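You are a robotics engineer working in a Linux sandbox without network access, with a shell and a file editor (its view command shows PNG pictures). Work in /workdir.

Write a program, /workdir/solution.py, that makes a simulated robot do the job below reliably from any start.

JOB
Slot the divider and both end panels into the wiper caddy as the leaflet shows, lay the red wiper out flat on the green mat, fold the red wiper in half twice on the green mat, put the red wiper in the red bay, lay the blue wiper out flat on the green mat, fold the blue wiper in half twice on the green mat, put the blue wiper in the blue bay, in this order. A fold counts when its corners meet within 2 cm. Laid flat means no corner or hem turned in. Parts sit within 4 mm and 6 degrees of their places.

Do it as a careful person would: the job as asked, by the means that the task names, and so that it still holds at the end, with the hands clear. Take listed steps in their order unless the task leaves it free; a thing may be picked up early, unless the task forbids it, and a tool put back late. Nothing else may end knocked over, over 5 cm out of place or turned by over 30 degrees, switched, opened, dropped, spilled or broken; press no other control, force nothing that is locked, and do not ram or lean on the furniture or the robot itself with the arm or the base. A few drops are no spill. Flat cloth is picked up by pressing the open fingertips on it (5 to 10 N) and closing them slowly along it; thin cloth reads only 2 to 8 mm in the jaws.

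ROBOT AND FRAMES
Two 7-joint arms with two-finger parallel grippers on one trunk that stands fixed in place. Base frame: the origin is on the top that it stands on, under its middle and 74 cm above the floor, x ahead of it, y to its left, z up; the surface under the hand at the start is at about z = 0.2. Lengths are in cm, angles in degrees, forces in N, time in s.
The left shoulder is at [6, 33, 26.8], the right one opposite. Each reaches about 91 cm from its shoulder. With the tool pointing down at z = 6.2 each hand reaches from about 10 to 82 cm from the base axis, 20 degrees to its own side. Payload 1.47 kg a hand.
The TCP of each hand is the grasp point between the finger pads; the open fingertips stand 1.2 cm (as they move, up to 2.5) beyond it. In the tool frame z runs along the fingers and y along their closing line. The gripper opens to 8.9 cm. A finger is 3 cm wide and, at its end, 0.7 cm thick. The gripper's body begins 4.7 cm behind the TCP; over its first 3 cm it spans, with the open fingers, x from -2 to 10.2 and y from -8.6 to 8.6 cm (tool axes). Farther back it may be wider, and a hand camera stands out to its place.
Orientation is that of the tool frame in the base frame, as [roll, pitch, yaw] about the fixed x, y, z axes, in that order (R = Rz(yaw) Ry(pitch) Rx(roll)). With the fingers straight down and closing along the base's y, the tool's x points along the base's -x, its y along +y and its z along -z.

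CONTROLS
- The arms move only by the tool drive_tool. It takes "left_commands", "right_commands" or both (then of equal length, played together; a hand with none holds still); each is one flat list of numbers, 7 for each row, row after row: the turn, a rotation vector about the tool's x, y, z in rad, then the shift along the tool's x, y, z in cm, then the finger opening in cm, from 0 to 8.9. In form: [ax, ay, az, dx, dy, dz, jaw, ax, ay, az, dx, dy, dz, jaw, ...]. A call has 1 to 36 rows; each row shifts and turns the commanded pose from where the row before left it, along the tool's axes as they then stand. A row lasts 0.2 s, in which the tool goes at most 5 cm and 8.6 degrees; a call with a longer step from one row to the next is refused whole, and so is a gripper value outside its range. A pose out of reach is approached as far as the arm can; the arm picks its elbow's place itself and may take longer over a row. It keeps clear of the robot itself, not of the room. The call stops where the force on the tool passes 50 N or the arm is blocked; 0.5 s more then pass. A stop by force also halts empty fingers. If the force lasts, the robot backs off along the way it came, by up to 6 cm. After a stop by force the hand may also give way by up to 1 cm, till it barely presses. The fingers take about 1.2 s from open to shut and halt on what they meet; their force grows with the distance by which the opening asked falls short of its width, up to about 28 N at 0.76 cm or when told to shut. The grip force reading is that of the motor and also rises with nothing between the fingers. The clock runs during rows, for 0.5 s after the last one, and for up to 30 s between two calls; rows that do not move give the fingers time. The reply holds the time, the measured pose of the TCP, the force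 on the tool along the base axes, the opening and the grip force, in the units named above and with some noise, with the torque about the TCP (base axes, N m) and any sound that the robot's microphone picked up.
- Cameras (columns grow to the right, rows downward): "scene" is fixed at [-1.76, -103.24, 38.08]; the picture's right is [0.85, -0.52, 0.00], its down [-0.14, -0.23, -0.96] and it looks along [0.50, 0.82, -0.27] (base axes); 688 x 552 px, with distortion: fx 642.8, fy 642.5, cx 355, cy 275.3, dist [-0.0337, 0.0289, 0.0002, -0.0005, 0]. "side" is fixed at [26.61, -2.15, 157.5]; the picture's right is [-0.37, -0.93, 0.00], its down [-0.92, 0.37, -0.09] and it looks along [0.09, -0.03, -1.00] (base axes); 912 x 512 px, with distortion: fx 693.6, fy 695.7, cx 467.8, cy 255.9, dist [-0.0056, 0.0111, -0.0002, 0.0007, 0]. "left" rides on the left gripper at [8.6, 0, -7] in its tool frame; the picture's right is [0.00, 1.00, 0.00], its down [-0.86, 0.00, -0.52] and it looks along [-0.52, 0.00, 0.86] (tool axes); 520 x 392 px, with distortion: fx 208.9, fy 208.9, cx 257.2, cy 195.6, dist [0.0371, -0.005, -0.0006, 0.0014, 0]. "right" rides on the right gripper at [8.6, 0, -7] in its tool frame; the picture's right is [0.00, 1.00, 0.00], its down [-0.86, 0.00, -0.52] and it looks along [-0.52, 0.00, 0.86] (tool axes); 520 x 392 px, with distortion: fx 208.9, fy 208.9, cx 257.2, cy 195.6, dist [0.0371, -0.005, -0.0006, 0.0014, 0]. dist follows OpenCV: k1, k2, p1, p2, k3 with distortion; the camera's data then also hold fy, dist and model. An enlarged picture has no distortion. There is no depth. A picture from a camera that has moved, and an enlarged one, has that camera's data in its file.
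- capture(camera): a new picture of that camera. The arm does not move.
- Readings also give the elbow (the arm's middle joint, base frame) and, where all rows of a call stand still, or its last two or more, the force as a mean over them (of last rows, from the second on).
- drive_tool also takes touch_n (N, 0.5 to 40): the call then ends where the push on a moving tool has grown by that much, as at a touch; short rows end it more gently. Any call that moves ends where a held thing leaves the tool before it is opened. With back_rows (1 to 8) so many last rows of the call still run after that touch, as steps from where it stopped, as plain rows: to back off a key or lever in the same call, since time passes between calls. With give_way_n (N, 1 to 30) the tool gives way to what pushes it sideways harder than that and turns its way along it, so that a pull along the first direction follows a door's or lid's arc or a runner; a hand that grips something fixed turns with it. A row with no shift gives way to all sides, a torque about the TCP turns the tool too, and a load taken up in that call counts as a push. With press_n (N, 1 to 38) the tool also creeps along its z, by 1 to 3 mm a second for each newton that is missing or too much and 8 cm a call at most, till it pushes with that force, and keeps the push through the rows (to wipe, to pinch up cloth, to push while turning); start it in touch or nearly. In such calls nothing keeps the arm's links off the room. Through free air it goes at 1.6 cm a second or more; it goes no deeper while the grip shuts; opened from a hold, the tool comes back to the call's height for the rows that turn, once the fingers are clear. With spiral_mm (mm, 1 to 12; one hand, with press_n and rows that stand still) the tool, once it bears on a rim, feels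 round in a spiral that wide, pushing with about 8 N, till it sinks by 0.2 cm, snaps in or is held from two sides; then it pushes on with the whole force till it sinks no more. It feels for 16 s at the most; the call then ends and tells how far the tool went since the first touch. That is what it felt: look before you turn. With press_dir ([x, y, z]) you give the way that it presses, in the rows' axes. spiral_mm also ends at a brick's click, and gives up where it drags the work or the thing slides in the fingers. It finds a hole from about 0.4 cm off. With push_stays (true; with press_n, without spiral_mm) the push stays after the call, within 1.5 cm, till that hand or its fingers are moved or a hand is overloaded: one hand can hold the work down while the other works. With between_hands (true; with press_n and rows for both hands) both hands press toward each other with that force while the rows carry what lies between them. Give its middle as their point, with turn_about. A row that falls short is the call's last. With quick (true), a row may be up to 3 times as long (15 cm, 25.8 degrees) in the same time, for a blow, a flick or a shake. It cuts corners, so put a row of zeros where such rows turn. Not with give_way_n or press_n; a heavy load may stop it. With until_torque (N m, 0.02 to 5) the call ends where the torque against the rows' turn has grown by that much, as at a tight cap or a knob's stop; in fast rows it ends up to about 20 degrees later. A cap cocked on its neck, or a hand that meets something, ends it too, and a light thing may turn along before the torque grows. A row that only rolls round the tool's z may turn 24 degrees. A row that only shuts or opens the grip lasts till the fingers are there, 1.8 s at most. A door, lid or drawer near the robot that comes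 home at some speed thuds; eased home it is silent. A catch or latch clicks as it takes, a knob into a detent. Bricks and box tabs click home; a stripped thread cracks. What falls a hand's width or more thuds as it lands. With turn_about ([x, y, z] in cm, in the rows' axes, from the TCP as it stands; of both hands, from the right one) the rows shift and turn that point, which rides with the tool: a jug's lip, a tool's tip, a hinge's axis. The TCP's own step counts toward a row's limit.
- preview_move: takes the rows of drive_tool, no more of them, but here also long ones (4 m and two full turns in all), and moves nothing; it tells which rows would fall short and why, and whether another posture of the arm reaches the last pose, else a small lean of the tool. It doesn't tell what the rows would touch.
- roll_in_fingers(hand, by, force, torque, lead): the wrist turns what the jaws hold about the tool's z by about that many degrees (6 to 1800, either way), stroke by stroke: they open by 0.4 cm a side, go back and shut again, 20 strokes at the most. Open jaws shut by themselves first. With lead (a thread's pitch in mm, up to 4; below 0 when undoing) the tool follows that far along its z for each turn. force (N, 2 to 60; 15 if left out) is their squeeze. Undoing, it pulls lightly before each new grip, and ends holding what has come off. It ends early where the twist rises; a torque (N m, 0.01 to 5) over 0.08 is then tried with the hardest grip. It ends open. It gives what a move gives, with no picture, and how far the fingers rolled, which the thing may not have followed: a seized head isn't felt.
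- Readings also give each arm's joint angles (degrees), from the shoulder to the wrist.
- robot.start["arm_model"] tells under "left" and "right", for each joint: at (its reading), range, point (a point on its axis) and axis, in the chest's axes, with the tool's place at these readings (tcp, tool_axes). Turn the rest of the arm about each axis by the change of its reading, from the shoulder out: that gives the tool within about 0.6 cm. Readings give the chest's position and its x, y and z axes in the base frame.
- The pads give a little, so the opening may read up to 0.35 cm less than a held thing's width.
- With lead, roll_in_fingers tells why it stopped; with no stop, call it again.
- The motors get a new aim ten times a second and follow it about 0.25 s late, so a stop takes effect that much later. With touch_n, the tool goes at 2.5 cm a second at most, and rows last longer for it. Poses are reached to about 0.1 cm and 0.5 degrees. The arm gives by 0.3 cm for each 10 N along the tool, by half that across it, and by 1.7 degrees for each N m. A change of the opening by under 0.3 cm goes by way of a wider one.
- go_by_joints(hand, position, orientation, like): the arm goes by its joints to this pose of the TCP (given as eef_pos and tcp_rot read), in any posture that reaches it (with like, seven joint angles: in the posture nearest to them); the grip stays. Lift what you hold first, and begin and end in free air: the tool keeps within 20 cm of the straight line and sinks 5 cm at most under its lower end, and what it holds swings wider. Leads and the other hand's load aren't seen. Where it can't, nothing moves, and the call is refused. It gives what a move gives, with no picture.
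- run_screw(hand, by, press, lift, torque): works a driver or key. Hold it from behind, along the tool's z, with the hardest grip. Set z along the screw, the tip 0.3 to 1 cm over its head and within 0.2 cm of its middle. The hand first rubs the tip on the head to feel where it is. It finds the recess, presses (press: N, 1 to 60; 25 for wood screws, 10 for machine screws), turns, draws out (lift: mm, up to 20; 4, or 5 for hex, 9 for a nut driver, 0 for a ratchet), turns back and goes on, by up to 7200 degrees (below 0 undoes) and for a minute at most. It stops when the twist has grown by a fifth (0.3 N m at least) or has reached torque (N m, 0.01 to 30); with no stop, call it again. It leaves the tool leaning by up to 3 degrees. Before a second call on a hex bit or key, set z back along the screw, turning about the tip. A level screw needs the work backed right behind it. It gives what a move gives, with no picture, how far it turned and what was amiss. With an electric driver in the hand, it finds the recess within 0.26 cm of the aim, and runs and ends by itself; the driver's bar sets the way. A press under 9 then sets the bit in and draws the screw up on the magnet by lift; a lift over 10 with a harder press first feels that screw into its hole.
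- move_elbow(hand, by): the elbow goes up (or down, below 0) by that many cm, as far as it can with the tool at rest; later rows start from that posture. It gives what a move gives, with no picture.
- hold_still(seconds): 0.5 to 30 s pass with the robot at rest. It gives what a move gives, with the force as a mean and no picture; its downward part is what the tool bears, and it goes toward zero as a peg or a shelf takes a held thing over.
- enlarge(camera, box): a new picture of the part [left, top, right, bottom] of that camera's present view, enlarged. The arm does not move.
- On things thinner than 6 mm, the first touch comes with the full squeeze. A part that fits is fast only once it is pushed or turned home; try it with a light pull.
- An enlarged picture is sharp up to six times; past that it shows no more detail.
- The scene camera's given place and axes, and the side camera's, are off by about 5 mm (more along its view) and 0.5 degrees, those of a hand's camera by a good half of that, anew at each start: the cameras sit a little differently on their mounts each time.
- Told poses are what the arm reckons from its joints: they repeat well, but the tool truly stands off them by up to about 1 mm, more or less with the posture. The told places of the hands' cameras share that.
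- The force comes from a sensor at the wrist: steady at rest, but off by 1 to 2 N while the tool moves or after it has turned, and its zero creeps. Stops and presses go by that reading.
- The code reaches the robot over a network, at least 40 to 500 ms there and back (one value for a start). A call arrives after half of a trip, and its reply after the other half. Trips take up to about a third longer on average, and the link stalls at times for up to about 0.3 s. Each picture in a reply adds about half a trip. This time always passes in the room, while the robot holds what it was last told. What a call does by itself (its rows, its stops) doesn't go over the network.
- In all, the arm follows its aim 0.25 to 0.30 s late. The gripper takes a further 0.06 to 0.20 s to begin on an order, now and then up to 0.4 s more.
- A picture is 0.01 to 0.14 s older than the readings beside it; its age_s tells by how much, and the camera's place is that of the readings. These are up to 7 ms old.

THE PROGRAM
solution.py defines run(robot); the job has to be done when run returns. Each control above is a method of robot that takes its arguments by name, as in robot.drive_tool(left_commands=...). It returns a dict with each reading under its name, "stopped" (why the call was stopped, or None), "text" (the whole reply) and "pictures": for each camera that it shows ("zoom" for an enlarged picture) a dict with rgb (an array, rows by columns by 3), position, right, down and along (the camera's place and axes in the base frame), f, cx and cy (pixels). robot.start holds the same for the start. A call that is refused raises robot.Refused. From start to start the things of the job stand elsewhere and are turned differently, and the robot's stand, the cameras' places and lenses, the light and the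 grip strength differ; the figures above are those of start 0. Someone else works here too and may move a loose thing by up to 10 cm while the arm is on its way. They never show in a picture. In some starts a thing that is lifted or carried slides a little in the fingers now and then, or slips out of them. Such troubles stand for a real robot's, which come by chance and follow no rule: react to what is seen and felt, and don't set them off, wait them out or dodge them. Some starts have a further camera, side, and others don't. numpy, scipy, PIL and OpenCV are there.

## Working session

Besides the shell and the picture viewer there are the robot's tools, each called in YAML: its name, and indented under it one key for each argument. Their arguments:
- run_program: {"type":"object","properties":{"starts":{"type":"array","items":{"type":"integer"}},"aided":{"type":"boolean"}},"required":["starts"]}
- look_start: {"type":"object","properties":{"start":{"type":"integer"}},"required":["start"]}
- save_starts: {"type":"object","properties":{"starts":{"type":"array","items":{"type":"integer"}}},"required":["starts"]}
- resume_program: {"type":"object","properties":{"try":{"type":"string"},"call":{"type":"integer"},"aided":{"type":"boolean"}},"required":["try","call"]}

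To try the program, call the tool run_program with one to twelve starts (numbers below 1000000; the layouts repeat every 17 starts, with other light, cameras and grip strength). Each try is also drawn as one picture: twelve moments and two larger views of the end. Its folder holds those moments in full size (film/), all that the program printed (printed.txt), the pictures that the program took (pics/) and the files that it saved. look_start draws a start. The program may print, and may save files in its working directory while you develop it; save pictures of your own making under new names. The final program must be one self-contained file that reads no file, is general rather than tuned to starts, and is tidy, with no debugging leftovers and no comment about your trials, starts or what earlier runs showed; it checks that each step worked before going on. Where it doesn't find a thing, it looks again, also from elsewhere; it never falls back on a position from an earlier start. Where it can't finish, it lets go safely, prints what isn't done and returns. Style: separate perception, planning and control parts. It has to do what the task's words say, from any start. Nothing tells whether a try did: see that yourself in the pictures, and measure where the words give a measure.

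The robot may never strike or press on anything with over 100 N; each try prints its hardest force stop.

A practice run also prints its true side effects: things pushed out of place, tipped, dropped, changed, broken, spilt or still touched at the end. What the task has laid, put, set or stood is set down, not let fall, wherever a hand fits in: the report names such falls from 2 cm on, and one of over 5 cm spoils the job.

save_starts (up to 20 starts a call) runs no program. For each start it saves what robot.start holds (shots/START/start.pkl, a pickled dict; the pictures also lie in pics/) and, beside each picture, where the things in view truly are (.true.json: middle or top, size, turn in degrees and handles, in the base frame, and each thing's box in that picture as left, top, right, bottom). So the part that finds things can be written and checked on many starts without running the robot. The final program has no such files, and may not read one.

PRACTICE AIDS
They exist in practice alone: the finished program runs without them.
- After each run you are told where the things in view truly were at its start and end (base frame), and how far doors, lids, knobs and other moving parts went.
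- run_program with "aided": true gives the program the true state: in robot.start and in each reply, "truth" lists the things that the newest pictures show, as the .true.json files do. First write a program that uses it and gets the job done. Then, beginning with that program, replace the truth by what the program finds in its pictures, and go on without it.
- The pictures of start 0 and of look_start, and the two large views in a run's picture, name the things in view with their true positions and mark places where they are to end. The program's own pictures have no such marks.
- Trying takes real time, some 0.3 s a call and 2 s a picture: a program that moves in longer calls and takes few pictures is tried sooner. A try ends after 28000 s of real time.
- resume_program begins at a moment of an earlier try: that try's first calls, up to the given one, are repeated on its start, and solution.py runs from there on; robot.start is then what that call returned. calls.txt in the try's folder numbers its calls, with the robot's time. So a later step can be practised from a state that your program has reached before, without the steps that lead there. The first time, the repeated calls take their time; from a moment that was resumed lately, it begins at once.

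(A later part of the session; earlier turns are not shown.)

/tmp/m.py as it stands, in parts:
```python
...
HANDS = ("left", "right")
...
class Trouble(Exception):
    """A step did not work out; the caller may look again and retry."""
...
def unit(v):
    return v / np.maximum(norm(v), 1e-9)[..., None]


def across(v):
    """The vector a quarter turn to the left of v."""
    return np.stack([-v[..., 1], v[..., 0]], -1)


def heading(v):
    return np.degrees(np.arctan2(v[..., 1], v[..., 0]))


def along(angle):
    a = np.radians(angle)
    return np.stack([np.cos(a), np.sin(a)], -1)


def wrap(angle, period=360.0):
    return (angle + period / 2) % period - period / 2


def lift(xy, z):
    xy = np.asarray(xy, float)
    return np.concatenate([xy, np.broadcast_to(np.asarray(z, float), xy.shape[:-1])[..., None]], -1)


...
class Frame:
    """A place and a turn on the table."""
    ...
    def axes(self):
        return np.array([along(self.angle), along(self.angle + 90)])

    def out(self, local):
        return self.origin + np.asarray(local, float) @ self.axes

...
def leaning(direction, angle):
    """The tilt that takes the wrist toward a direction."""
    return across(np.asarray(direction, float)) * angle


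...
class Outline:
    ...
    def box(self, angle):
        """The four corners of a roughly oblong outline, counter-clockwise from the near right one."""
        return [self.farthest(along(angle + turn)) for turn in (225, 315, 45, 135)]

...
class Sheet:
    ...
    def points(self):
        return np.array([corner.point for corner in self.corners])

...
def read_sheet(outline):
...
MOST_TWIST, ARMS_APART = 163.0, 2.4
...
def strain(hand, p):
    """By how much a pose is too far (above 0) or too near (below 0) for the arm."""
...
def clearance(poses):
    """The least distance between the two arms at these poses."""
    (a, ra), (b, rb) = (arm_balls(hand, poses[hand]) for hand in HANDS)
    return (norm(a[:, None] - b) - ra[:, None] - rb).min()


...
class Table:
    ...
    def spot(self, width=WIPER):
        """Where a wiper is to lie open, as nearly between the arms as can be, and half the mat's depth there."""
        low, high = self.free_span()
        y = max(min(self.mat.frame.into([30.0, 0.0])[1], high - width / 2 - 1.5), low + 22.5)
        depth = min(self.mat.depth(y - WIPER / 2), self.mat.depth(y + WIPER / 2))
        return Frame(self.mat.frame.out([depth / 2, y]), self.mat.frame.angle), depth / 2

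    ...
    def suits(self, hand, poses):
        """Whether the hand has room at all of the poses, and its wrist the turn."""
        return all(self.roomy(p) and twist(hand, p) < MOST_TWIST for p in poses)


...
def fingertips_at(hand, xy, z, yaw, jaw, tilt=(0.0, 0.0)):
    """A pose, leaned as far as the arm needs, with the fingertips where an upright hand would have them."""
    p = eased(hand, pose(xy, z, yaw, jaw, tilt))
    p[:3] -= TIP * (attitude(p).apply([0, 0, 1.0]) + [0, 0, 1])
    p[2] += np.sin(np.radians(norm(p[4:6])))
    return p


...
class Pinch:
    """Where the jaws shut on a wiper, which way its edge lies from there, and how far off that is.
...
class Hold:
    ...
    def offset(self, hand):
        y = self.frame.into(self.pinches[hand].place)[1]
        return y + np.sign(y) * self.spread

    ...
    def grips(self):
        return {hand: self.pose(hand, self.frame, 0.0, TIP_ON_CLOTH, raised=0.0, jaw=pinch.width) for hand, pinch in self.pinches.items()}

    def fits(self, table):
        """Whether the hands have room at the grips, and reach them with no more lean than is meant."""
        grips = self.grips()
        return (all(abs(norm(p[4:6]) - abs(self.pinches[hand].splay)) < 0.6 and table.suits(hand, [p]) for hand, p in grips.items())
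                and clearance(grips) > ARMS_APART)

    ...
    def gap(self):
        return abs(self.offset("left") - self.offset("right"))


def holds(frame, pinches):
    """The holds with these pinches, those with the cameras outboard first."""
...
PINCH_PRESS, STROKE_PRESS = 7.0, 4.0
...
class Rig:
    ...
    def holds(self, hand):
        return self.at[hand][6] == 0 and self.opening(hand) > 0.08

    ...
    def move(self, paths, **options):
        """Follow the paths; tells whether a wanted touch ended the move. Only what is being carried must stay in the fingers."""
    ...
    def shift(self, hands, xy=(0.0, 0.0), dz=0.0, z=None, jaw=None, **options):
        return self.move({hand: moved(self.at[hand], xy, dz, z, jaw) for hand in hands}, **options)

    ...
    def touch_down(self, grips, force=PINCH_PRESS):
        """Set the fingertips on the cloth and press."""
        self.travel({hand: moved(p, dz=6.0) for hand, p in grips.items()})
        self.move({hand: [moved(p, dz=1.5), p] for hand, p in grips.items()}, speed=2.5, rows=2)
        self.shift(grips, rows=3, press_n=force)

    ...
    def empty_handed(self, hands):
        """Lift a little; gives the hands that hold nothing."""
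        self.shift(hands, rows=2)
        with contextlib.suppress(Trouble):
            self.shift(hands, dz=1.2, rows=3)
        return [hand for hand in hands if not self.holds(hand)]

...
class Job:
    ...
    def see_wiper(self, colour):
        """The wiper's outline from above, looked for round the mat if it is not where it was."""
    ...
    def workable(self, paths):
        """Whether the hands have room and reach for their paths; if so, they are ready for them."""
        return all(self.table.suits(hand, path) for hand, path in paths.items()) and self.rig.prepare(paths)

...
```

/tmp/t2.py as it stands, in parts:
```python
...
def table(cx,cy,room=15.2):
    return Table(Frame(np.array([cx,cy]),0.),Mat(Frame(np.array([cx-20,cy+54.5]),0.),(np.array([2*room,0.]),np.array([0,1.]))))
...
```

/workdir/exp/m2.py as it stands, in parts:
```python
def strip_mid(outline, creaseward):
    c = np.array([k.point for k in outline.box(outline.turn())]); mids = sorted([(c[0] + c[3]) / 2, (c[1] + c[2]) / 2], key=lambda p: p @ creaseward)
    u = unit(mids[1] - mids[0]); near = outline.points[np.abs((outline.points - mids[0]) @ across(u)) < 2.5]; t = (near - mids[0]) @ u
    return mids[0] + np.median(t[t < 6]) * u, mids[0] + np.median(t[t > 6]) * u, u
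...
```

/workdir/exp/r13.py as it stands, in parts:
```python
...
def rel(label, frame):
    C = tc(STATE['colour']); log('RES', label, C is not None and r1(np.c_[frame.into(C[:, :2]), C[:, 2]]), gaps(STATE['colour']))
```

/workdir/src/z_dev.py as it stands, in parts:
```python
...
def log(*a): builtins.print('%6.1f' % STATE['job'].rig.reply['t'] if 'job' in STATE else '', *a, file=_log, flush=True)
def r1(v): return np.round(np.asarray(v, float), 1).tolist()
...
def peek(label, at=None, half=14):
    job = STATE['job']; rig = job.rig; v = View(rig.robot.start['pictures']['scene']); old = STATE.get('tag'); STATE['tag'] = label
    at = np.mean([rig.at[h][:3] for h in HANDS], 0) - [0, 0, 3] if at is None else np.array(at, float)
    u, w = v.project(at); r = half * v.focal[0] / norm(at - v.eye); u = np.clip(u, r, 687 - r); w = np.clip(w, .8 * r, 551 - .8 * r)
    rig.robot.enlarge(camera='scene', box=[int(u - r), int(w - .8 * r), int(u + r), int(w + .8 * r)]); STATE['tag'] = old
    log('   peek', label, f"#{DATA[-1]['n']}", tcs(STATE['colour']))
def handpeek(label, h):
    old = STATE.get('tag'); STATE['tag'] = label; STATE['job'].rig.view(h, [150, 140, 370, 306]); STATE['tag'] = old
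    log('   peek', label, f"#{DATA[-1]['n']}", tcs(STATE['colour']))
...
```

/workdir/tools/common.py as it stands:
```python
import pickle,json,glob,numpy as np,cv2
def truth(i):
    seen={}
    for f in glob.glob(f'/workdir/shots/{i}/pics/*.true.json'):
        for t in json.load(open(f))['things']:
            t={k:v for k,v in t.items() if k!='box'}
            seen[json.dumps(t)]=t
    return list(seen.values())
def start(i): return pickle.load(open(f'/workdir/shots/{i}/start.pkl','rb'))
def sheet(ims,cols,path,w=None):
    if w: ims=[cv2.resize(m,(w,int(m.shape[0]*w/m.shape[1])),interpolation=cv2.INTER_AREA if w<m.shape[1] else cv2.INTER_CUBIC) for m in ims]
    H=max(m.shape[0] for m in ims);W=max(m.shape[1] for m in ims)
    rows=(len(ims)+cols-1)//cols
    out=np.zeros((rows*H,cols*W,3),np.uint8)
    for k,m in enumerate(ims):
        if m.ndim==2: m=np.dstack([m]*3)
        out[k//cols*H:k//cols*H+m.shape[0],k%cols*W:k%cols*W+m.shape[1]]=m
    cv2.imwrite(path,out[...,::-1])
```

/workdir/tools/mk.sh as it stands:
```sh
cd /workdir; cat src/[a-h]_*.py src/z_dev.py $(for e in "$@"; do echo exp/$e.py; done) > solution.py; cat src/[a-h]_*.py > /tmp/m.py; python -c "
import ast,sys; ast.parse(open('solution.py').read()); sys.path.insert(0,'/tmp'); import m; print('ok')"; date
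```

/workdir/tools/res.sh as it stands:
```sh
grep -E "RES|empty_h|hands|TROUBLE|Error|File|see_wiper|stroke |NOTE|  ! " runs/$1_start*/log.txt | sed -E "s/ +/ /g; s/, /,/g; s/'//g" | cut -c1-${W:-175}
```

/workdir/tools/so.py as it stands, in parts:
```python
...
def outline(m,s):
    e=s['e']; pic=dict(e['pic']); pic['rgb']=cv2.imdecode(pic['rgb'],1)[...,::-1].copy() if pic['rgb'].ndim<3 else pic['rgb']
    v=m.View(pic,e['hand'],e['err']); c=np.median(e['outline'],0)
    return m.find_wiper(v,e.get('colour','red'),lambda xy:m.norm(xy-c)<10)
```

```bash
cd /workdir; sed -n 150,423p src/g_job.py
```

```text
                return
        raise Trouble(f"a {kind} is not in its slot")

    # ------------------------------------------------------------ the job: laying a wiper flat

    def see_wiper(self, colour):
        """The wiper's outline from above, looked for round the mat if it is not where it was."""
        rig, table = self.rig, self.table
        spot, _ = table.spot()
        beside = [table.mat.frame.out([x, 14.0]) for x in (12.0, 26.0)]
        places = [table.sighted[colour]] if colour in table.sighted else []
        for place in places + beside + [spot.origin, table.mat.frame.out([15.0, 30.0])]:
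            outline = None
            for height in (40, 40, 48):
                try:
                    view = rig.look(table, place, height, spot.angle + np.arange(0, 360, 90), box=None)
                except Trouble:
                    break
                outline = find_wiper(view, colour, table.beside_caddy)
                if outline is None:
                    break
                if outline.whole and norm(outline.middle - place) < 8:
                    outline = find_wiper(rig.view(view.hand, view.box_round(outline)), colour, table.beside_caddy) or outline
                    break
                place = outline.middle
            if outline is not None:
                table.sighted[colour] = outline.middle
                return outline
        raise Trouble(f"the {colour} wiper was not found")

    def workable(self, paths):
        """Whether the hands have room and reach for their paths; if so, they are ready for them."""
        return all(self.table.suits(hand, path) for hand, path in paths.items()) and self.rig.prepare(paths)

    def stroke(self, strokes):
        """Make the strokes together; tells whether the hands reach them."""
        for paths in stroking_ways(self.table, strokes, self.rig.at):
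            if self.workable(paths):
                self.rig.stroke(paths)
                return True
        return False

    def hang(self, hold, frame, most, x=0.0, lean=0.0):
        """Let the pinched wiper hang free, and draw it taut between the hands."""
        paths = hold.lifting(frame, x, lean)
        self.rig.move({hand: path[:1] for hand, path in paths.items()}, speed=2.0)
        self.rig.move({hand: path[1:] for hand, path in paths.items()}, speed=2.5, turn=5.0)
        hold.spread = self.rig.tauten(most)

    def lay_from_tip(self, colour, outline, past):
        """Hang the wiper from one tip and lay it out along the mat."""
        rig, table = self.rig, self.table
        for tip in likely_corners(outline, past.trail, past.setbacks):
            pinch = on_one_layer(tip_pinch(tip), tip, outline.surface, 0.0)
            for hand, grip, way, ahead in kite_ways(table, pinch, rig.at)[:3]:
                if rig.prepare({hand: [grip, *way]}):
                    rig.pinch({hand: grip}, {hand: pinch.outward})
                    table.sighted[colour], past.trail = (way[4][:2] + way[-1][:2]) / 2, None
                    rig.move({hand: way[:4]}, speed=3.5)
                    rig.move({hand: way[4:]}, speed=2.2)
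                    rig.release_cloth([hand])
                    past.laid(-ahead, "tip")
                    return
        raise Trouble("no tip of the wiper is in reach")

    def lay_from_pair(self, colour, pinches, is_hem, past):
        """Hang the wiper from two tips and lay it out across the mat; tells whether the hands reach these."""
        rig = self.rig
        for hold, way, spot in spreading_ways(self.table, pinches, is_hem):
            (x, _, lean), spread = way[0], max(0.0, (24.0 if is_hem else 32.0) - hold.gap()) / 2
            grips, lifting, laying = hold.grips(), hold.lifting(spot, x, lean), replace(hold, spread=spread).paths(spot, way)
            if self.workable({hand: [grips[hand], *lifting[hand], *laying[hand]] for hand in HANDS}):
                rig.pinch(grips, hold.outward(hold.frame))
                self.table.sighted[colour], past.trail = spot.origin, None
                self.hang(hold, spot, spread + 2.0, x, lean)
                rig.move(hold.paths(spot, way[1:]), speed=1.8)
                rig.release_cloth(HANDS)
                past.laid(np.sign(x) * along(spot.angle), "hem" if is_hem else "ends")
                return True
        return False

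    def lay_anew(self, colour, outline, past):
        """Lay the wiper from two tips, or else from one. Where that does not open it, take it otherwise than before."""
        if past.hem_lays < (3 if outline.cover < 0.6 else 6):
            deeper = 4.5 * (past.hem_lays in (3, 5))
            for _, first, second, is_hem in tip_pairs(outline, past.trail, past.hung_from)[past.setbacks:past.setbacks + 4]:
                if self.lay_from_pair(colour, pair_pinches(first, second, is_hem, outline.surface, deeper), is_hem, past):
                    return
        self.lay_from_tip(colour, outline, past)

    def slide(self, colour, sheet, past):
        """Draw an open wiper along the mat; tells whether there was a slide to make."""
        for side, shift in slides_for(self.table, sheet, past) if past.slides < 4 + (sheet.fault < 1.35) else ():
            past.slides += 1
            if self.stroke(slide_strokes(sheet, side, shift)):
                self.table.sighted[colour] = sheet.frame.origin + shift
                return True
            past.slides -= 1
        return False

    def flatten(self, colour):
        """Work on the wiper till it lies flat on the mat; gives it as it lies."""
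        past = Progress()
        for _ in range(36):
            try:
                outline = self.see_wiper(colour)
                sheet = read_sheet(outline)
                if lies_flat(self.table, outline, sheet, past.slides):
                    return sheet
                if not self.slide(colour, sheet, past):
                    self.lay_anew(colour, outline, past)
            except Trouble:
                self.let_go()
                past.setbacks += 1
        raise Trouble(f"the {colour} wiper does not come to lie flat")

    # ------------------------------------------------------------ the job: folding and stowing

    def choose_fold(self, options):
        """The first hold and frame with which the hands get through a fold."""
        for hold, frame in options:
            grips, lifting, laying = hold.grips(), hold.lifting(frame, 0.0), hold.paths(frame, FOLD_OUT + ((9.0, 3.4),))
            if self.workable({hand: [grips[hand], *lifting[hand], *laying[hand]] for hand in HANDS}):
                return hold, frame
        raise Trouble("the hands do not reach the end of the wiper")

    def landed_corners(self, colour, hold, frame, width):
        """The two corners of the hanging wiper's lower end, which lies on the mat near the given frame."""
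        rig, corners = self.rig, []
        rig.shift(HANDS)
        for side, hand in zip((1, -1), sorted(HANDS, key=hold.offset, reverse=True)):
            view = rig.view(hand if hand in rig.eyes else OTHER[hand], None)
            outline = find_wiper(view, colour, lambda xy: norm(xy - frame.out([8.0, 0.0])) < 30)
            if outline is None:
                raise Trouble("the wiper is not in sight")
            corners.append(outline.farthest(along(frame.angle + 180 - 45 * side), frame.out([0, side * width / 2]), 8.0))
        if abs(norm(corners[0].point - corners[1].point) - width) > 2.5:
            raise Trouble("the lower end of the wiper did not land straight")
        return corners

    def double_over(self, colour, hold, frame, width, doubling):
        """Hang the wiper from the pinched end, lay the lower half down and bring the upper half back over it.
        Gives the frame of the ends, with x toward the crease, and where the lower corners lie."""
        rig = self.rig
        self.table.sighted[colour] = frame.out([12.0, 0.0])
        self.hang(hold, frame, 2.0)
        rig.move(hold.paths(frame, FOLD_OUT), speed=1.5)
        corners = self.landed_corners(colour, hold, Frame(frame.out([6.0, 0.0]), frame.angle), width)
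        end = edge_frame(*corners)
        rig.move(hold.paths(end, [(doubling.held + x, z) for x, z in doubling.way]), speed=1.5)
        rig.smooth_out(hold.outward(end), doubling.opening, doubling.pull)
        self.table.sighted[colour] = end.out([WIPER / 4, 0.0])
        return end, [corner.point for corner in corners]

    def true_up(self, colour, end, landed, size, good, enough):
        """Check a fold, and stroke its upper layer into place where that is off; gives the outline."""
        for strokes_left in (2, 1, 0):
            outline = self.see_wiper(colour)
            stacks = [read_stack(outline, corner, end) for corner in landed]
            spread, misfit = max(stack.spread for stack in stacks), np.abs(np.ptp(end.into(outline.points), axis=0) - size).max()
            if spread < good and misfit < 1.2 or spread > 3.2 or misfit > 3.5 or not strokes_left:
                break
            strokes = truing_strokes(outline, stacks, end, -0.2)
            if not self.stroke(strokes) and not any([self.stroke([stroke]) for stroke in strokes if norm(stroke[1]) > 0.4]):
                break
        if spread > enough or misfit > enough + 0.5 or self.table.on_mat(outline) < 0.85:
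            raise Trouble("the corners of the fold do not meet")
        return outline

    def fold_once(self, colour, sheet, enough):
        """Gives the outline of the wiper folded once, and the way to its crease."""
        hold, frame = self.choose_fold(first_folds(self.table, sheet))
        self.rig.pinch(hold.grips(), hold.outward(hold.frame))
        end, landed = self.double_over(colour, hold, frame, WIPER, FIRST_FOLD)
        return self.true_up(colour, end, landed, (WIPER / 2, WIPER), 0.7, enough), along(end.angle)

    def fold_again(self, colour, outline, creaseward, enough):
        """Gives the way to the second crease."""
        corners = outline.box(outline.turn())
        hold, frame = self.choose_fold(second_folds(self.table, corners, creaseward))
        self.rig.sweep_up(end_sweeps(hold))
        end, landed = self.double_over(colour, hold, frame, WIPER / 2, SECOND_FOLD)
        self.true_up(colour, end, landed, (WIPER / 2, WIPER / 2), 1.1, enough)
        return along(end.angle)

    def look_into_bay(self, colour):
        bay = self.table.bay(colour)
        return self.rig.look(self.table, bay.origin, 33.0, [bay.angle + 90, bay.angle + 270])

    def stow(self, colour, creaseward):
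        """Take the folded wiper by its crease and lay it into its bay."""
        rig, table = self.rig, self.table
        self.retry(self.find_caddy_again, colour)
        outline = self.see_wiper(colour)
        corners = outline.box(outline.turn())
        crease = max(map(edge_frame, corners, corners[1:] + corners[:1]), key=lambda edge: edge.origin @ creaseward)
        for hand, sweep, way, ahead in stowing_ways(table, colour, crease):
            if rig.prepare({hand: sweep[:1] + way}):
                rig.sweep_up({hand: sweep})
                rig.move({hand: way[:2]}, speed=2.0)
                rig.move({hand: way[2:3]}, speed=2.0, turn=5.0)
                rig.move({hand: way[3:]}, speed=1.2)
                rig.shift([hand], 1.2 * ahead, jaw=3.0, rows=5)
                rig.shift([hand], z=TRAVEL_HEIGHT + 3)
                return
        raise Trouble(f"the {colour} bay is out of reach")

    def find_caddy_again(self, colour):
        view = self.look_into_bay(colour)
        self.table.caddy, _ = fit_caddy([view], follow_caddy(view, self.table.caddy, colour), [colour])

    def bay_content(self, colour):
        """The outline of the wiper in its bay, or None if the bay shows no more than its label."""
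        bay = self.table.bay(colour)
        outline = find_wiper(self.look_into_bay(colour), colour, lambda xy: norm(xy - bay.origin) < 12)
        return outline if outline and not is_label(outline, bay) else None

    def unstow(self, colour):
        """Take the wiper out of its bay and back to the mat."""
        rig = self.rig
        for hand, grip, way in unstowing_ways(self.table, colour):
            if rig.prepare({hand: [grip, *way]}):
                rig.pinch({hand: grip}, {hand: along(grip[3] + 90)})
                rig.move({hand: way}, speed=2.0)
                rig.release_cloth([hand])
                self.table.sighted[colour] = way[-1][:2]
                return
        raise Trouble(f"the {colour} bay is out of reach")

    def put_away(self, colour):
        """Flatten, fold and stow a wiper; what goes wrong on the way is done over from the start."""
        for enough in (1.3, 1.4, 1.5, 1.6, 1.7, 1.9):
            sheet = self.flatten(colour)
            try:
                creaseward = self.fold_again(colour, *self.fold_once(colour, sheet, enough), enough)
            except Trouble:
                self.let_go()
                continue
            try:
                self.stow(colour, creaseward)
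            except Trouble:
                self.let_go()
            outline = self.retry(self.bay_content, colour)
            if outline and lies_folded(outline, self.table.bay(colour), enough):
                return
            if outline:
                self.retry(self.unstow, colour)
        raise Trouble(f"the {colour} wiper does not come to lie folded in its bay")

    def park(self):
        self.let_go()
        with contextlib.suppress(Trouble):
            self.rig.move(self.rig.routes({hand: wound_like(hand, resting(hand), self.rig.at[hand]) for hand in HANDS}))

    def steps(self):
        yield "find the caddy", lambda: self.retry(self.survey)
        for kind, slot in SLOTS:
            yield f"slot in the {kind} at {slot:+.0f} cm", lambda kind=kind, slot=slot: self.fit_panel(kind, slot)
        yield "measure the cleared mat", lambda: self.retry(self.look_over_mat)
        for colour in BAY_AT:
            yield f"flatten, fold and stow the {colour} wiper", lambda colour=colour: self.put_away(colour)


def run(robot):
    job = Job(robot)
    to_do = list(job.steps())
    try:
        while to_do:
            to_do[0][1]()
            del to_do[0]
    except Trouble as trouble:
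        print(f"Stopped: {trouble}. Not done: {'; '.join(name for name, _ in to_do)}.")
    finally:
        job.park()
```

```bash
cd /workdir; cat > exp/m5.py <<'EOF'
HANG_LAY = ((0.0, 15.0, 0), (2.0, 11.9, 8), (5.0, 10.5, 25), (10.0, 6.3, 45), (14.0, 2.3, 66), (15.6, 0.7, 90))
def sloped(hold, hand, frame, z, slope, jaw=0.0):
    y, s = hold.offset(hand), np.radians(slope); yaw = hold.yaws[hand] + hold.turn(frame)
    tilt = leaning(frame.axes[1], np.sign(y) * hold.pinches[hand].splay - slope)
    return fingertips_at(hand, frame.out([0.0, y * np.cos(s)]), z + y * np.sin(s), yaw, jaw, tilt)
def folding(hold, middle, turn, way, slope):
    A = hold.frame.angle + turn; s = np.radians(slope); forward = way * along(A); rise = hold.gap() / 2 * np.sin(s); k = np.cos(s) + 0.12 * np.sin(s)
    origin = middle - forward * (8.7 * k + rise); stages = []
    for x, h, phi in HANG_LAY:
        phi = np.radians(phi); v = np.cos(s) * along(A + 90) + np.sin(s) * np.sin(phi) * forward
        stages.append((Frame(origin + forward * (x * k + rise * np.sin(phi)), A + wrap(heading(v) - 90 - A)), 2.7 + h * k + rise * np.cos(phi), np.degrees(np.arcsin(np.sin(s) * np.cos(phi)))))
    top = stages[0][1]
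    stages = [(hold.frame, 6.5, slope / 4), (Frame(hold.frame.origin, hold.frame.angle), top, 0.8 * slope), (Frame((hold.frame.origin + origin) / 2, A - turn / 2), top, slope)] + stages
    ahead = way * stages[-1][0].axes[0]
    return {h: [sloped(hold, h, *st) for st in stages] for h in HANDS}, ahead
def fits_all(job, hold, paths):
    return (hold.fits(job.table) and all(job.table.suits(h, p) and all(strain(h, q) == 0 for q in p) for h, p in paths.items())
            and min(clearance(dict(zip(paths, st))) for st in zip(*paths.values())) > ARMS_APART)
def do_fold(job, options, label):
    rig = job.rig
    for hold, middle, turn, way, slope in options:
        paths, ahead = folding(hold, middle, turn, way, slope); grips = hold.grips()
        if fits_all(job, hold, paths) and job.workable({h: [grips[h], *paths[h]] for h in HANDS}): break
    else: raise Trouble('no reach')
    h0 = next(iter(hold.pinches)); log('NOTE', label, h0, r1(hold.frame.angle), turn, way, r1(list(hold.yaws.values()))); rel(label + ' before', hold.frame)
    F = Frame(middle, float(heading(way * along(hold.frame.angle + turn)))); G = Frame(middle, float(heading(ahead)))
    rig.touch_down(grips)
    rig.shift(grips, dz=-0.01, jaw=0.0, rows=9, press_n=PINCH_PRESS); rig.empty_handed(grips); handpeek('pinched', h0); rel('pinched', hold.frame)
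    rig.move({h: p[:4] for h, p in paths.items()}, speed=1.5, turn=5.0); rig.shift(HANDS, rows=3)
    peek('hang', lift(F.out([-9, 0]), 10.0), 15); rel('hang', F)
    rig.move({h: p[4:7] for h, p in paths.items()}, speed=1.2, turn=5.0); peek('half', lift(middle, 5.0), 14); rel('half', F)
    rig.move({h: p[7:] for h, p in paths.items()}, speed=1.2, turn=5.0)
    rig.shift(HANDS, ahead, jaw=3.0, rows=5); rig.shift(HANDS, dz=7.0)
    job.table.sighted[STATE['colour']] = middle; peek('free', lift(middle, 1.0), 13); rel('free', G)
    return ahead
def f1(job, sheet):
    STATE['stage'] = 1; c = sheet.points; spot, _ = job.table.spot()
    H = mid_holds((c[3] + c[0]) / 2, (c[1] + c[2]) / 2, (4.0, 4.0), (1.9, 1.9), (0, 0), 4)
    return do_fold(job, [(h, spot.origin, 0, way, 0.0) for h in H for way in (1, -1)], 'F1')
def f2(job, outline, creaseward, theta=36.0):
    STATE['stage'] = 2; a, b, u = strip_mid(outline, creaseward); spot, _ = job.table.spot()
    H = mid_holds(a, b, (4.6, 4.6), (1.6, 1.8), (12, 12), 4)
    return do_fold(job, [(h, spot.origin, turn, way, theta) for turn in (0, 18, -18) for h in H for way in (1, -1)], 'F2')
def mid_holds(a, b, widths, insets, splays, n=2):
    u = unit(b - a); frame = Frame((a + b) / 2 + (insets[0] - insets[1]) / 2 * u, float(heading(u)) - 90); found = []
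    for order in (HANDS, HANDS[::-1]):
        P = [Pinch(p + i * w, frame.axes[0], wd, 0.0, s) for p, w, wd, i, s in zip((a, b), (u, -u), widths, insets, splays)]
        found += holds(frame, dict(zip(order, P)))[:n]
    return found
def experiment(job):
    ahead = f1(job, read_sheet(job.see_wiper('red')))
    f2(job, job.see_wiper('red'), ahead); job.see_wiper('red')
EOF
sh tools/mk.sh r13 m2 m5; python tools/mock.py 13 2>&1 | grep -E "NOTE|rror|rouble|end;|Stop"; cat tools/mock.py | head -70
```

```text
ok
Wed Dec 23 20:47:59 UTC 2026
   5.6 NOTE F1 left -89.8 0 1 [0.2, 0.2]
  38.2 NOTE F2 left -90.2 18 1 [-0.2, -0.2]
  78.2 end; real 1
import sys,os,importlib.util; sys.path.insert(0,'/workdir/tools')
from common import *
from scipy.spatial.transform import Rotation as R
os.makedirs('/tmp/mock',exist_ok=True); os.chdir('/tmp/mock')
spec=importlib.util.spec_from_file_location('sol','/workdir/solution.py'); S=importlib.util.module_from_spec(spec); sys.modules['sol']=S; spec.loader.exec_module(S)
class Mock:
    class Refused(Exception): pass
    def __init__(s,i):
        s.start=start(i); s.T=truth(i); s.t=0; s.p={h:np.array(s.start[h+'_eef_pos']) for h in S.HANDS}; s.R={h:R.from_euler('xyz',s.start[h+'_tcp_rot'],degrees=True) for h in S.HANDS}
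        s.j={h:8.9 for h in S.HANDS}; s.stage={'red':0,'blue':0}; s.cad=np.array(s.get('wiper caddy')[0]['centre'][:2]); s.cloth={}; s.held=None
        for c in s.stage: m=np.array(s.get(c+' wiper')[0]['centre'][:2]); s.cloth[c]=m+np.array([[8,-9],[8,-2],[5,5],[-2,9],[-7,2],[-4,-6],[1,-9]])
    def get(s,n): return [t for t in s.T if t['name']==n]
    def reply(s,stop=None):
        r={'t':s.t,'stopped':stop,'text':'t: ','pictures':{}}
        for h in S.HANDS: r.update({h+'_eef_pos':s.p[h].tolist(),h+'_tcp_rot':s.R[h].as_euler('xyz',degrees=True).tolist(),h+'_opening':max(s.j[h],.22),h+'_force':[0,0,0],h+'_moment':[0,0,0],h+'_grip_force':1,h+'_joint angles':[0,0,0,0,0,0,float(S.wrap(S.SIDE[h]*(S.pose_from(s.p[h],s.R[h],np.zeros(7))[3]-S.azimuth(h,s.p[h]))-180))]})
        return r
    def drive_tool(s,**k):
        for h in S.HANDS:
            if h+'_commands' in k:
                rows=np.reshape(k[h+'_commands'],(-1,7)); assert 1<=len(rows)<=36; q=3 if k.get('quick') else 1
                for r in rows:
                    assert np.linalg.norm(r[3:6])<=5*q and np.degrees(np.linalg.norm(r[:3]))<=8.6*q,r
                    s.p[h]=s.p[h]+s.R[h].apply(r[3:6]); s.R[h]=s.R[h]*R.from_rotvec(r[:3])
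                    if s.j[h]>0 and r[6]==0 and s.p[h][2]>4: s.held=min([t for t in s.T if t['name'].startswith('caddy ')],key=lambda t:np.linalg.norm(t['centre'][:2]-s.p[h][:2]))
                    if s.held and s.j[h]==0 and r[6]>0: (s.held.update(centre=[s.p[h][0],s.cad[1],3],yaw=90,foot_top_z=[.6,0]) if abs(s.p[h][1]-s.cad[1])<9 else s.held.update(centre=[s.p[h][0],s.p[h][1],3],yaw=float(S.heading(s.R[h].apply([1,0,0]))))); s.held=None
                    s.j[h]=r[6]
        s.t+=.2*len(rows)+.6; return s.reply()
    def go_by_joints(s,hand,position,orientation,like):
        s.p[hand]=np.array(position); s.R[hand]=R.from_euler('xyz',orientation,degrees=True); s.t+=4; return s.reply()
    def preview_move(s,**k): return {'text':'every row is in reach'}
    def pic(s,h,f,cx,cy):
        ax=s.R[h].apply([[0,1,0],[-.857,0,-.515],[-.515,0,.857]]); o=s.p[h]+s.R[h].apply([8.6,0,-7]); im=np.full((392,520,3),110,np.uint8)
        def poly(P,z,col):
            P=np.array(P,float); P=P if P.shape[1]==3 else S.lift(P,z); P=np.concatenate([np.linspace(a,b,20) for a,b in zip(P,np.roll(P,-1,0))]); c=(P-o)@ax.T; c[:,2]=np.maximum(c[:,2],1)
            cv2.fillPoly(im,[np.int32(np.clip(c[:,:2]/c[:,2:]*f+[cx,cy],-9000,9000)*16)],col,cv2.LINE_AA,4)
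        Q=np.array([[-1,-1],[1,-1],[1,1],[-1,1]]); poly(s.cad+[5.8,22]+Q*[25.8,32.5],.2,(55,90,60)); poly(s.cad+Q*[19.5,9.3],.6,(125,125,125))
        poly(s.cad+[-8.9,0]+Q*[5.5,6.5],.6,(170,60,50)); poly(s.cad+[8.9,0]+Q*[5.5,6.5],.6,(55,90,150))
        L=s.get('wiper caddy leaflet')[0]; F=S.Frame(np.array(L['centre'][:2]),L['yaw']%180-90); poly(S.lift(F.out(Q*[9.6,21]),[.2,20,20,.2]),0,(200,190,170))
        for t in s.T:
            if t['name'].startswith('caddy '):
                F=S.Frame(np.array(t['centre'][:2]),t['yaw']); z=t['foot_top_z'][0]; H=t['size'][2]; poly(F.out(Q*[7.5,1.4]),z+.25,(190,190,190)); poly(S.lift(F.out(Q*[8.9,0]),[z,z,z+H,z+H]),0,(90,90,90)); poly(F.out(Q*[8.9,.15]),z+H,(230,230,230))
        for c,col in (('red',(170,60,55)),('blue',(55,90,150))): poly(s.cloth[c],.45,col)
        return dict(rgb=im,position=o,right=ax[0],down=ax[1],along=ax[2],f=f,cx=cx,cy=cy)
    def tr(s): return [dict(name=c+' wiper',own_corners=np.c_[s.corn.get(c,s.cloth[c][:4] if len(s.cloth[c])>3 else s.cloth[c][[0,1,2,2]]),[.3,.5,.7,.9]].tolist(),lies_open=True,top_z=1) for c in s.cloth]
    corn={}
    def capture(s,camera): return {'truth':s.tr(),'pictures':{camera:s.pic(camera,209,257,196)}}
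    def enlarge(s,camera,box):
        if camera=='scene': camera='left'
        k=520/(box[2]-box[0]); return {'truth':s.tr(),'pictures':{'zoom':s.pic(camera,209*k,(257-box[0])*k,(196-box[1])*k)}}
M=Mock(int(sys.argv[1])); Q=np.array([[-1,-1],[1,-1],[1,1],[-1,1.]])
def hook(name,fn,before=False):
    if not hasattr(S.Job,name): return
    f=getattr(S.Job,name)
    def g(self,*a,**k):
        if before: fn(self,a,None)
        r=f(self,*a,**k)
        if not before: fn(self,a,r)
        return r
    setattr(S.Job,name,g)
def setc(c,P): M.cloth[c]=P; M.last=c; M.corn.pop(c,None)
sp=lambda j:j.table.spot()[0]
hook('lay_from_tip',lambda j,a,r:setc(a[0],j.table.mat.frame.out([[15,0],[8.5,-25],[15,-37],[21.5,-25]])))
def spr(j,a,r):
    if not r: return
    n=M.stage[a[0]]; M.stage[a[0]]+=1
    setc(a[0],sp(j).out([[[-9,0],[9,-18],[9,18]],Q*[12.5,13.75]+[-4,0] if a[0]=='red' else Q*[13.75,12.6]][min(n,1)]))
hook('lay_from_pair',spr)
def sl(j,a,r):
    if r: setc(a[0],j.table.sighted[a[0]]+Q*13.75)
hook('slide',sl)
```

resume_program:
  try: "032_start13"
  call: 206
  aided: true

```text
start 13: the program ran to its end; ended at 504 s after 63 calls; force stops 0; side effects: none; picture: runs/036_start13/film.png
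truly, at the start (base frame, cm): caddy end panel middle [15.7, -15.3, 4.3], turned -69.0 degrees; caddy divider middle [30.0, -14.8, 2.7], turned -59.0 degrees; caddy end panel middle [43.6, -18.2, 4.5], turned -58.0 degrees; red wiper middle [23.5, 27.7, 1.9], its own corners [[31.8, 20.2, 0.1], [28.6, 28.7, 0.1], [21.9, 35.6, 0.2], [25.2, 19.2, 0.4]], 21% lying open; green mat top [47.3, -19.0, 0.2], turned 90.0 degrees; red bay top [32.6, -41.0, 0.6], turned 90.0 degrees; blue wiper middle [51.0, 30.5, 1.6], its own corners [[53.9, 23.8, 0.1], [52.4, 30.8, 0.1], [49.4, 43.8, 0.1], [48.9, 27.7, 5.7]], 22% lying open; blue bay top [50.4, -41.0, 0.6], turned 90.0 degrees; wiper caddy middle [41.5, -41.0, 3.0], turned -90.0 degrees; wiper caddy leaflet middle [62.8, -8.8, 13.5], turned -89.0 degrees; red hose plug middle [32.2, -58.6, 0.8], turned 0.0 degrees
truly, at the end (base frame, cm): caddy end panel middle [41.4, -60.7, 4.3], turned -70.0 degrees; caddy divider middle [29.7, -63.0, 2.4], turned -56.0 degrees; caddy end panel middle [24.4, -67.2, 1.0], turned -49.0 degrees; red wiper middle [40.1, -1.5, 0.7], its own corners [[33.8, 4.7, 0.3], [53.2, 1.3, 1.3], [52.9, -6.8, 0.5], [28.2, 2.3, 0.9]], 60% lying open; green mat top [47.3, -19.0, 0.2], turned 90.0 degrees; red bay top [32.6, -41.0, 0.6], turned 90.0 degrees; blue wiper middle [51.0, 30.5, 1.6], its own corners [[53.9, 23.8, 0.1], [52.4, 30.8, 0.1], [49.4, 43.8, 0.1], [48.9, 27.7, 5.7]], 22% lying open; blue bay top [50.4, -41.0, 0.6], turned 90.0 degrees; red hose plug middle [33.8, -58.4, 0.8], turned 6.0 degrees; blue hose plug middle [36.6, -64.1, 0.8], turned 0.0 degrees; red hose plug middle [21.8, -59.3, 0.8], turned -150.0 degrees; wiper caddy middle [41.5, -41.0, 3.0], turned -90.0 degrees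; yellow hose plug middle [40.2, -70.6, 0.8], turned 0.0 degrees
```

```bash
cd /workdir; sh tools/res.sh 036; python tools/dv.py 4 480 /workdir/runs/036_start13:3-20
```

```text
 392.0 see_wiper #2 l cover 1.010 fault 0.5 dent [0.2,0.3,0.5,0.1] ruck [0.0,0.01,0.0,0.0] size [27.5,27.4] mat 0.98
 403.5 NOTE F1 left -89.1 0 1 [0.9,0.9]
 403.5 RES F1 before [[14.1,-13.7,0.5],[13.8,13.8,0.4],[-13.3,13.9,0.3],[-13.7,-13.3,1.1]] GAPS [27.1,27.2,27.5,27.8,38.6,38.9]
 420.3 empty_handed l ok 0.24; r ok 0.24;
 420.3 RES pinched [[12.5,-13.7,0.5],[12.6,13.6,0.3],[-12.0,13.6,0.3],[-12.3,-13.2,0.9]] GAPS [24.6,24.8,26.8,27.3,36.6,36.7]
 426.1 RES hang [[-8.3,-13.6,2.4],[-8.2,13.4,2.7],[-8.7,13.5,2.6],[-9.3,-13.3,2.5]] GAPS [0.5,1.0,26.7,26.8,27.0,27.1]
 429.6 RES half [[-6.6,-13.4,0.3],[-4.8,13.5,0.5],[-8.0,13.4,0.3],[-7.7,-13.3,1.0]] GAPS [1.3,3.2,26.7,26.9,26.9,26.9]
 434.7 RES free [[-5.7,-13.6,0.5],[-4.5,14.0,0.3],[-5.2,13.9,0.3],[-5.7,-13.3,1.3]] GAPS [0.7,0.9,27.2,27.4,27.5,27.7]
 443.2 see_wiper #8 r cover 0.513 fault 10.7 dent [0.2,0.4,0.4,0.2] ruck [0.0,0.03,0.0,0.0] size [27.8,13.8] mat 1.00
 449.4 NOTE F2 left -90.3 18 1 [-0.3,-0.3]
 449.4 RES F2 before [[-6.7,-14.1,0.5],[-6.1,13.6,0.3],[-6.8,13.4,0.3],[-6.7,-13.8,1.3]] GAPS [0.7,0.9,27.2,27.4,27.5,27.7]
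 464.6 empty_handed l ok 0.24; r ok 0.24;
 464.6 RES pinched [[-6.7,-14.1,0.4],[-6.1,13.6,0.6],[-5.1,13.4,0.6],[-5.2,-13.8,1.1]] GAPS [1.0,1.7,27.2,27.4,27.6,27.7]
 472.9 RES hang [[-7.1,-1.3,0.3],[-20.6,16.4,11.1],[-16.2,13.7,24.1],[-16.6,-8.1,8.7]] GAPS [14.0,14.4,24.8,24.9,26.6,29.6]
 477.6 RES half [[-7.1,-1.2,0.3],[1.9,16.3,1.3],[4.1,13.3,11.5],[-7.3,-8.4,0.8]] GAPS [7.2,10.9,19.7,21.5,26.3,26.7]
 486.0 RES free [[-5.1,-5.2,0.3],[-7.9,14.3,1.3],[-0.1,16.6,0.5],[-1.0,-9.7,0.9]] GAPS [6.1,8.1,19.7,22.3,25.0,26.3]
 499.2 see_wiper #14 l cover 0.616 fault 8.4 dent [0.7,2.2,5.2,0.4] ruck [0.0,0.66,0.37,0.27] size [26.7,14.1] mat 1.00
12
```

View /workdir/v/a.png

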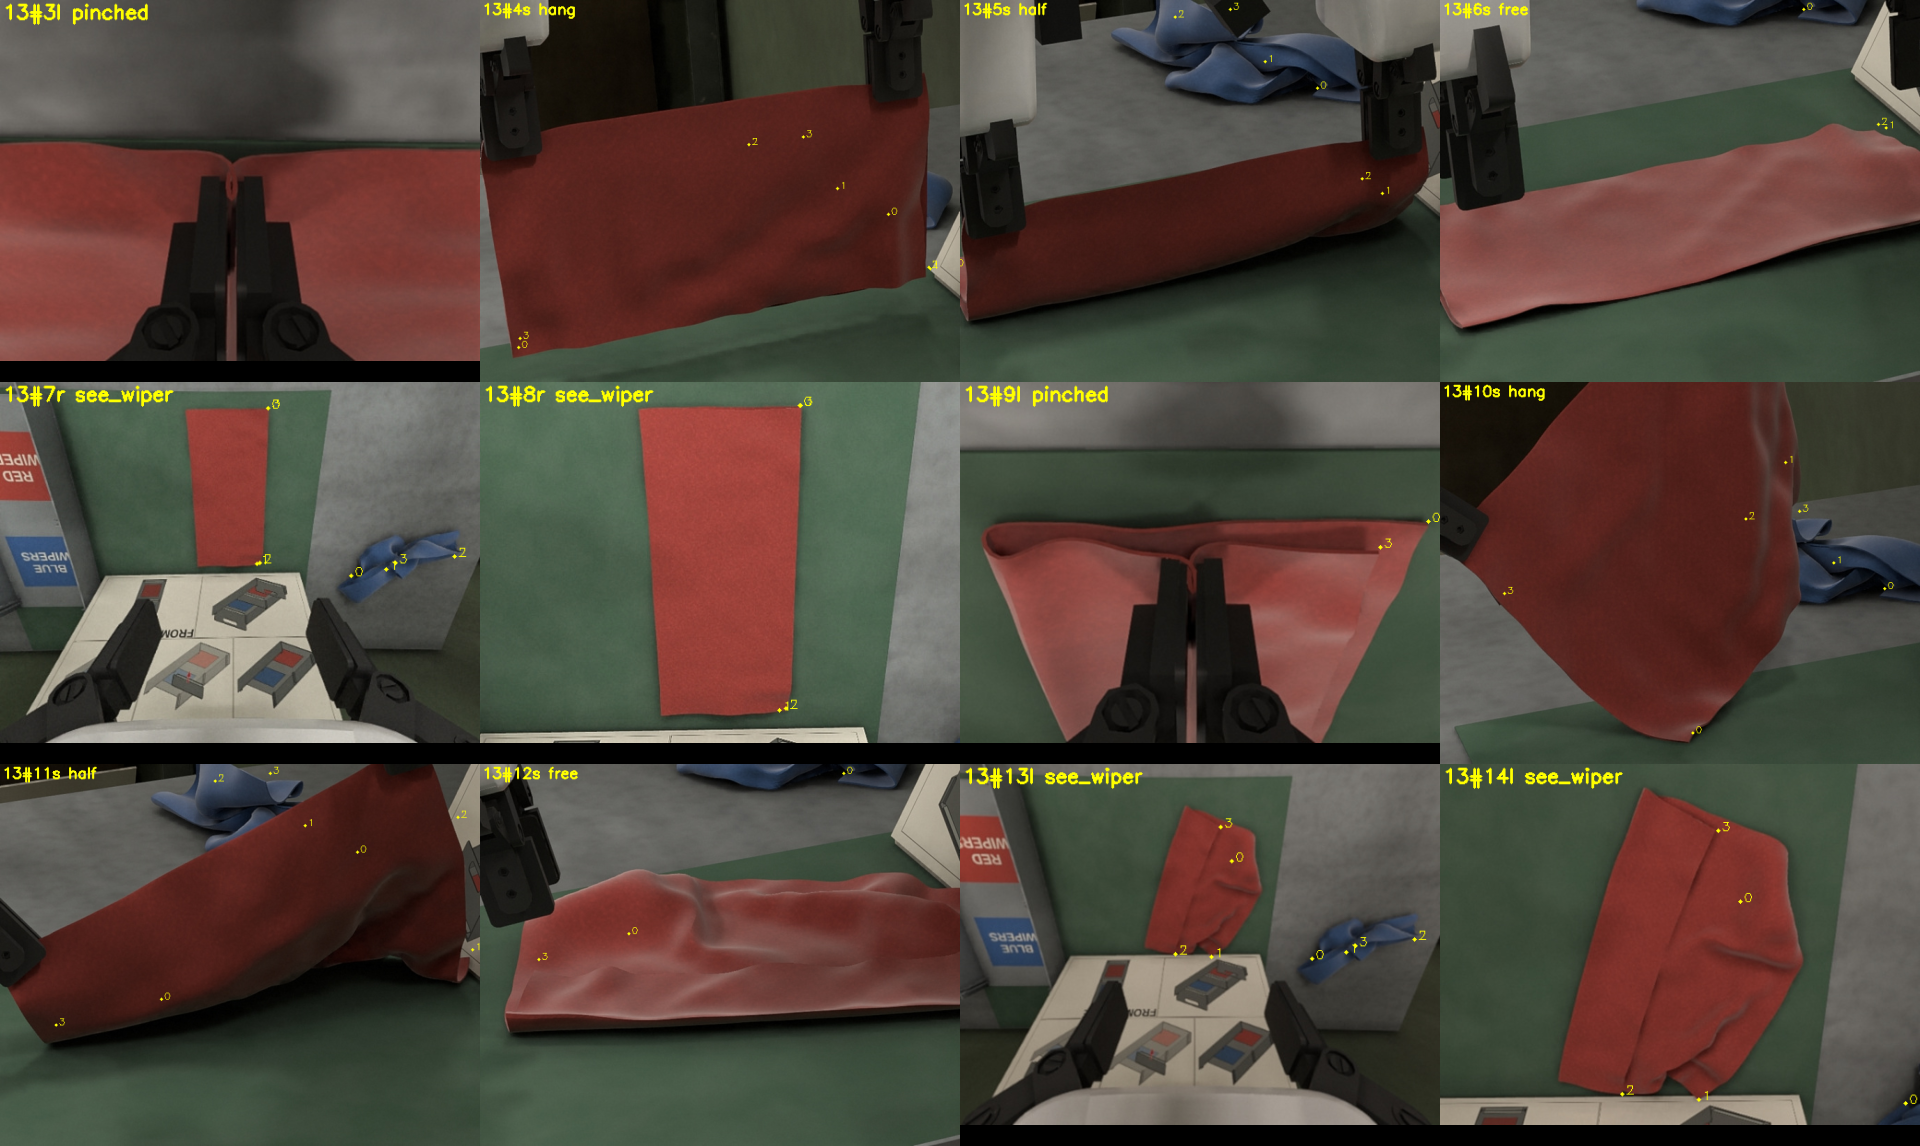

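```bash
cd /workdir; cat >> exp/m5.py <<'EOF'
def strip_mid(outline, creaseward):
    c = np.array([k.point for k in outline.box(outline.turn())]); mids = sorted((c + np.roll(c, 1, 0)) / 2, key=lambda p: p @ creaseward); mids = mids[0], mids[3]
    u = unit(mids[1] - mids[0]); near = outline.points[np.abs((outline.points - mids[0]) @ across(u)) < 2.5]; t = (near - mids[0]) @ u
    return mids[0] + np.median(t[t < 6]) * u, mids[0] + np.median(t[t > 6]) * u, u
EOF
cat > exp/m6.py <<'EOF'
def experiment(job):
    job.table.sighted['red'] = job.table.spot()[0].origin
    f2(job, job.see_wiper('red'), np.array([0.0, -1.0])); job.see_wiper('red')
EOF
sh tools/mk.sh r13 m5 m6; grep -n "" runs/036_start13/calls.txt | sed -n '226,246p' | cut -c1-130
```

```text
ok
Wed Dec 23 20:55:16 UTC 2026
226:226 424.8 s drive_tool
227:227 426.1 s drive_tool
228:228 426.2 s enlarge
229:229 429.6 s drive_tool
230:230 429.8 s enlarge
231:231 432.0 s drive_tool
232:232 433.6 s drive_tool
233:233 434.7 s drive_tool
234:234 434.8 s enlarge
235:235 440.0 s drive_tool
236:236 440.1 s preview_move
237:237 442.4 s drive_tool
238:238 443.2 s drive_tool
239:239 443.4 s capture
240:240 443.6 s enlarge
241:241 445.7 s drive_tool
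242:242 447.4 s go_by_joints
243:243 449.4 s go_by_joints
244:244 449.5 s preview_move
245:245 454.3 s drive_tool
246:246 455.8 s drive_tool
```

resume_program:
  try: "036_start13"
  call: 238
  aided: true

```text
start 13: the program ran to its end; ended at 507 s after 37 calls; force stops 0; side effects: none; picture: runs/037_start13/film.png
truly, at the start (base frame, cm): caddy end panel middle [15.7, -15.3, 4.3], turned -69.0 degrees; caddy divider middle [30.0, -14.8, 2.7], turned -59.0 degrees; caddy end panel middle [43.6, -18.2, 4.5], turned -58.0 degrees; red wiper middle [23.5, 27.7, 1.9], its own corners [[31.8, 20.2, 0.1], [28.6, 28.7, 0.1], [21.9, 35.6, 0.2], [25.2, 19.2, 0.4]], 21% lying open; green mat top [47.3, -19.0, 0.2], turned 90.0 degrees; red bay top [32.6, -41.0, 0.6], turned 90.0 degrees; blue wiper middle [51.0, 30.5, 1.6], its own corners [[53.9, 23.8, 0.1], [52.4, 30.8, 0.1], [49.4, 43.8, 0.1], [48.9, 27.7, 5.7]], 22% lying open; blue bay top [50.4, -41.0, 0.6], turned 90.0 degrees; wiper caddy middle [41.5, -41.0, 3.0], turned -90.0 degrees; wiper caddy leaflet middle [62.8, -8.8, 13.5], turned -89.0 degrees; red hose plug middle [32.2, -58.6, 0.8], turned 0.0 degrees
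truly, at the end (base frame, cm): caddy end panel middle [41.4, -60.7, 4.3], turned -70.0 degrees; caddy divider middle [29.7, -63.0, 2.4], turned -56.0 degrees; caddy end panel middle [24.4, -67.2, 1.0], turned -49.0 degrees; red wiper middle [36.2, -5.7, 1.0], its own corners [[46.0, -3.1, 0.9], [46.5, -7.3, 0.7], [43.3, -1.2, 1.1], [42.2, 1.1, 0.3]], 31% lying open; green mat top [47.3, -19.0, 0.2], turned 90.0 degrees; red bay top [32.6, -41.0, 0.6], turned 90.0 degrees; blue wiper middle [51.0, 30.5, 1.6], its own corners [[53.9, 23.8, 0.1], [52.4, 30.8, 0.1], [49.4, 43.8, 0.1], [48.9, 27.7, 5.7]], 22% lying open; blue bay top [50.4, -41.0, 0.6], turned 90.0 degrees; red hose plug middle [33.8, -58.4, 0.8], turned 6.0 degrees; red hose plug middle [21.8, -59.3, 0.8], turned -150.0 degrees; blue hose plug middle [36.6, -64.1, 0.8], turned 0.0 degrees; wiper caddy middle [41.5, -41.0, 3.0], turned -90.0 degrees; yellow hose plug middle [40.2, -70.6, 0.8], turned 0.0 degrees
```

```bash
cd /workdir; sh tools/res.sh 037; python tools/dv.py 4 480 /workdir/runs/037_start13:2-20
```

```text
 449.1 see_wiper #2 r cover 0.513 fault 10.7 dent [0.2,0.3,0.4,0.1] ruck [0.0,0.03,0.0,0.0] size [27.8,13.8] mat 1.00
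 462.7 NOTE F2 left -178.4 18 1 [271.6,-268.4]
 462.7 RES F2 before [[13.9,-6.9,0.5],[-13.8,-5.3,0.3],[-13.6,-6.1,0.3],[13.6,-6.9,1.3]] GAPS [0.7,0.9,27.2,27.4,27.5,27.7]
 477.2 empty_handed l ok 0.24; r ok 0.96;
 477.2 RES pinched [[13.5,-6.1,0.4],[-13.6,-4.7,0.4],[-11.8,-5.7,0.6],[11.7,-6.9,1.3]] GAPS [2.1,2.2,23.5,25.3,25.5,27.2]
 484.5 RES hang [[-9.4,4.0,0.6],[-11.3,7.7,2.1],[-11.8,1.2,3.6],[-8.4,-0.2,2.9]] GAPS [3.8,4.5,4.7,4.9,6.7,8.5]
 488.6 RES half [[-9.1,4.1,0.6],[-8.2,8.6,0.7],[-8.9,1.5,0.3],[-6.1,-0.5,0.3]] GAPS [2.6,3.4,4.7,5.5,7.1,9.4]
 495.0 RES free [[-8.9,-1.2,0.9],[-10.6,2.7,0.7],[-5.8,-2.2,1.1],[-4.1,-4.1,0.3]] GAPS [2.7,3.3,4.2,5.7,6.9,9.4]
 502.3 see_wiper #8 r cover 0.309 fault 15.2 dent [0.5,2.5,2.5,0.6] ruck [0.11,0.36,0.74,0.13] size [14.6,13.1] mat 1.00
7
```

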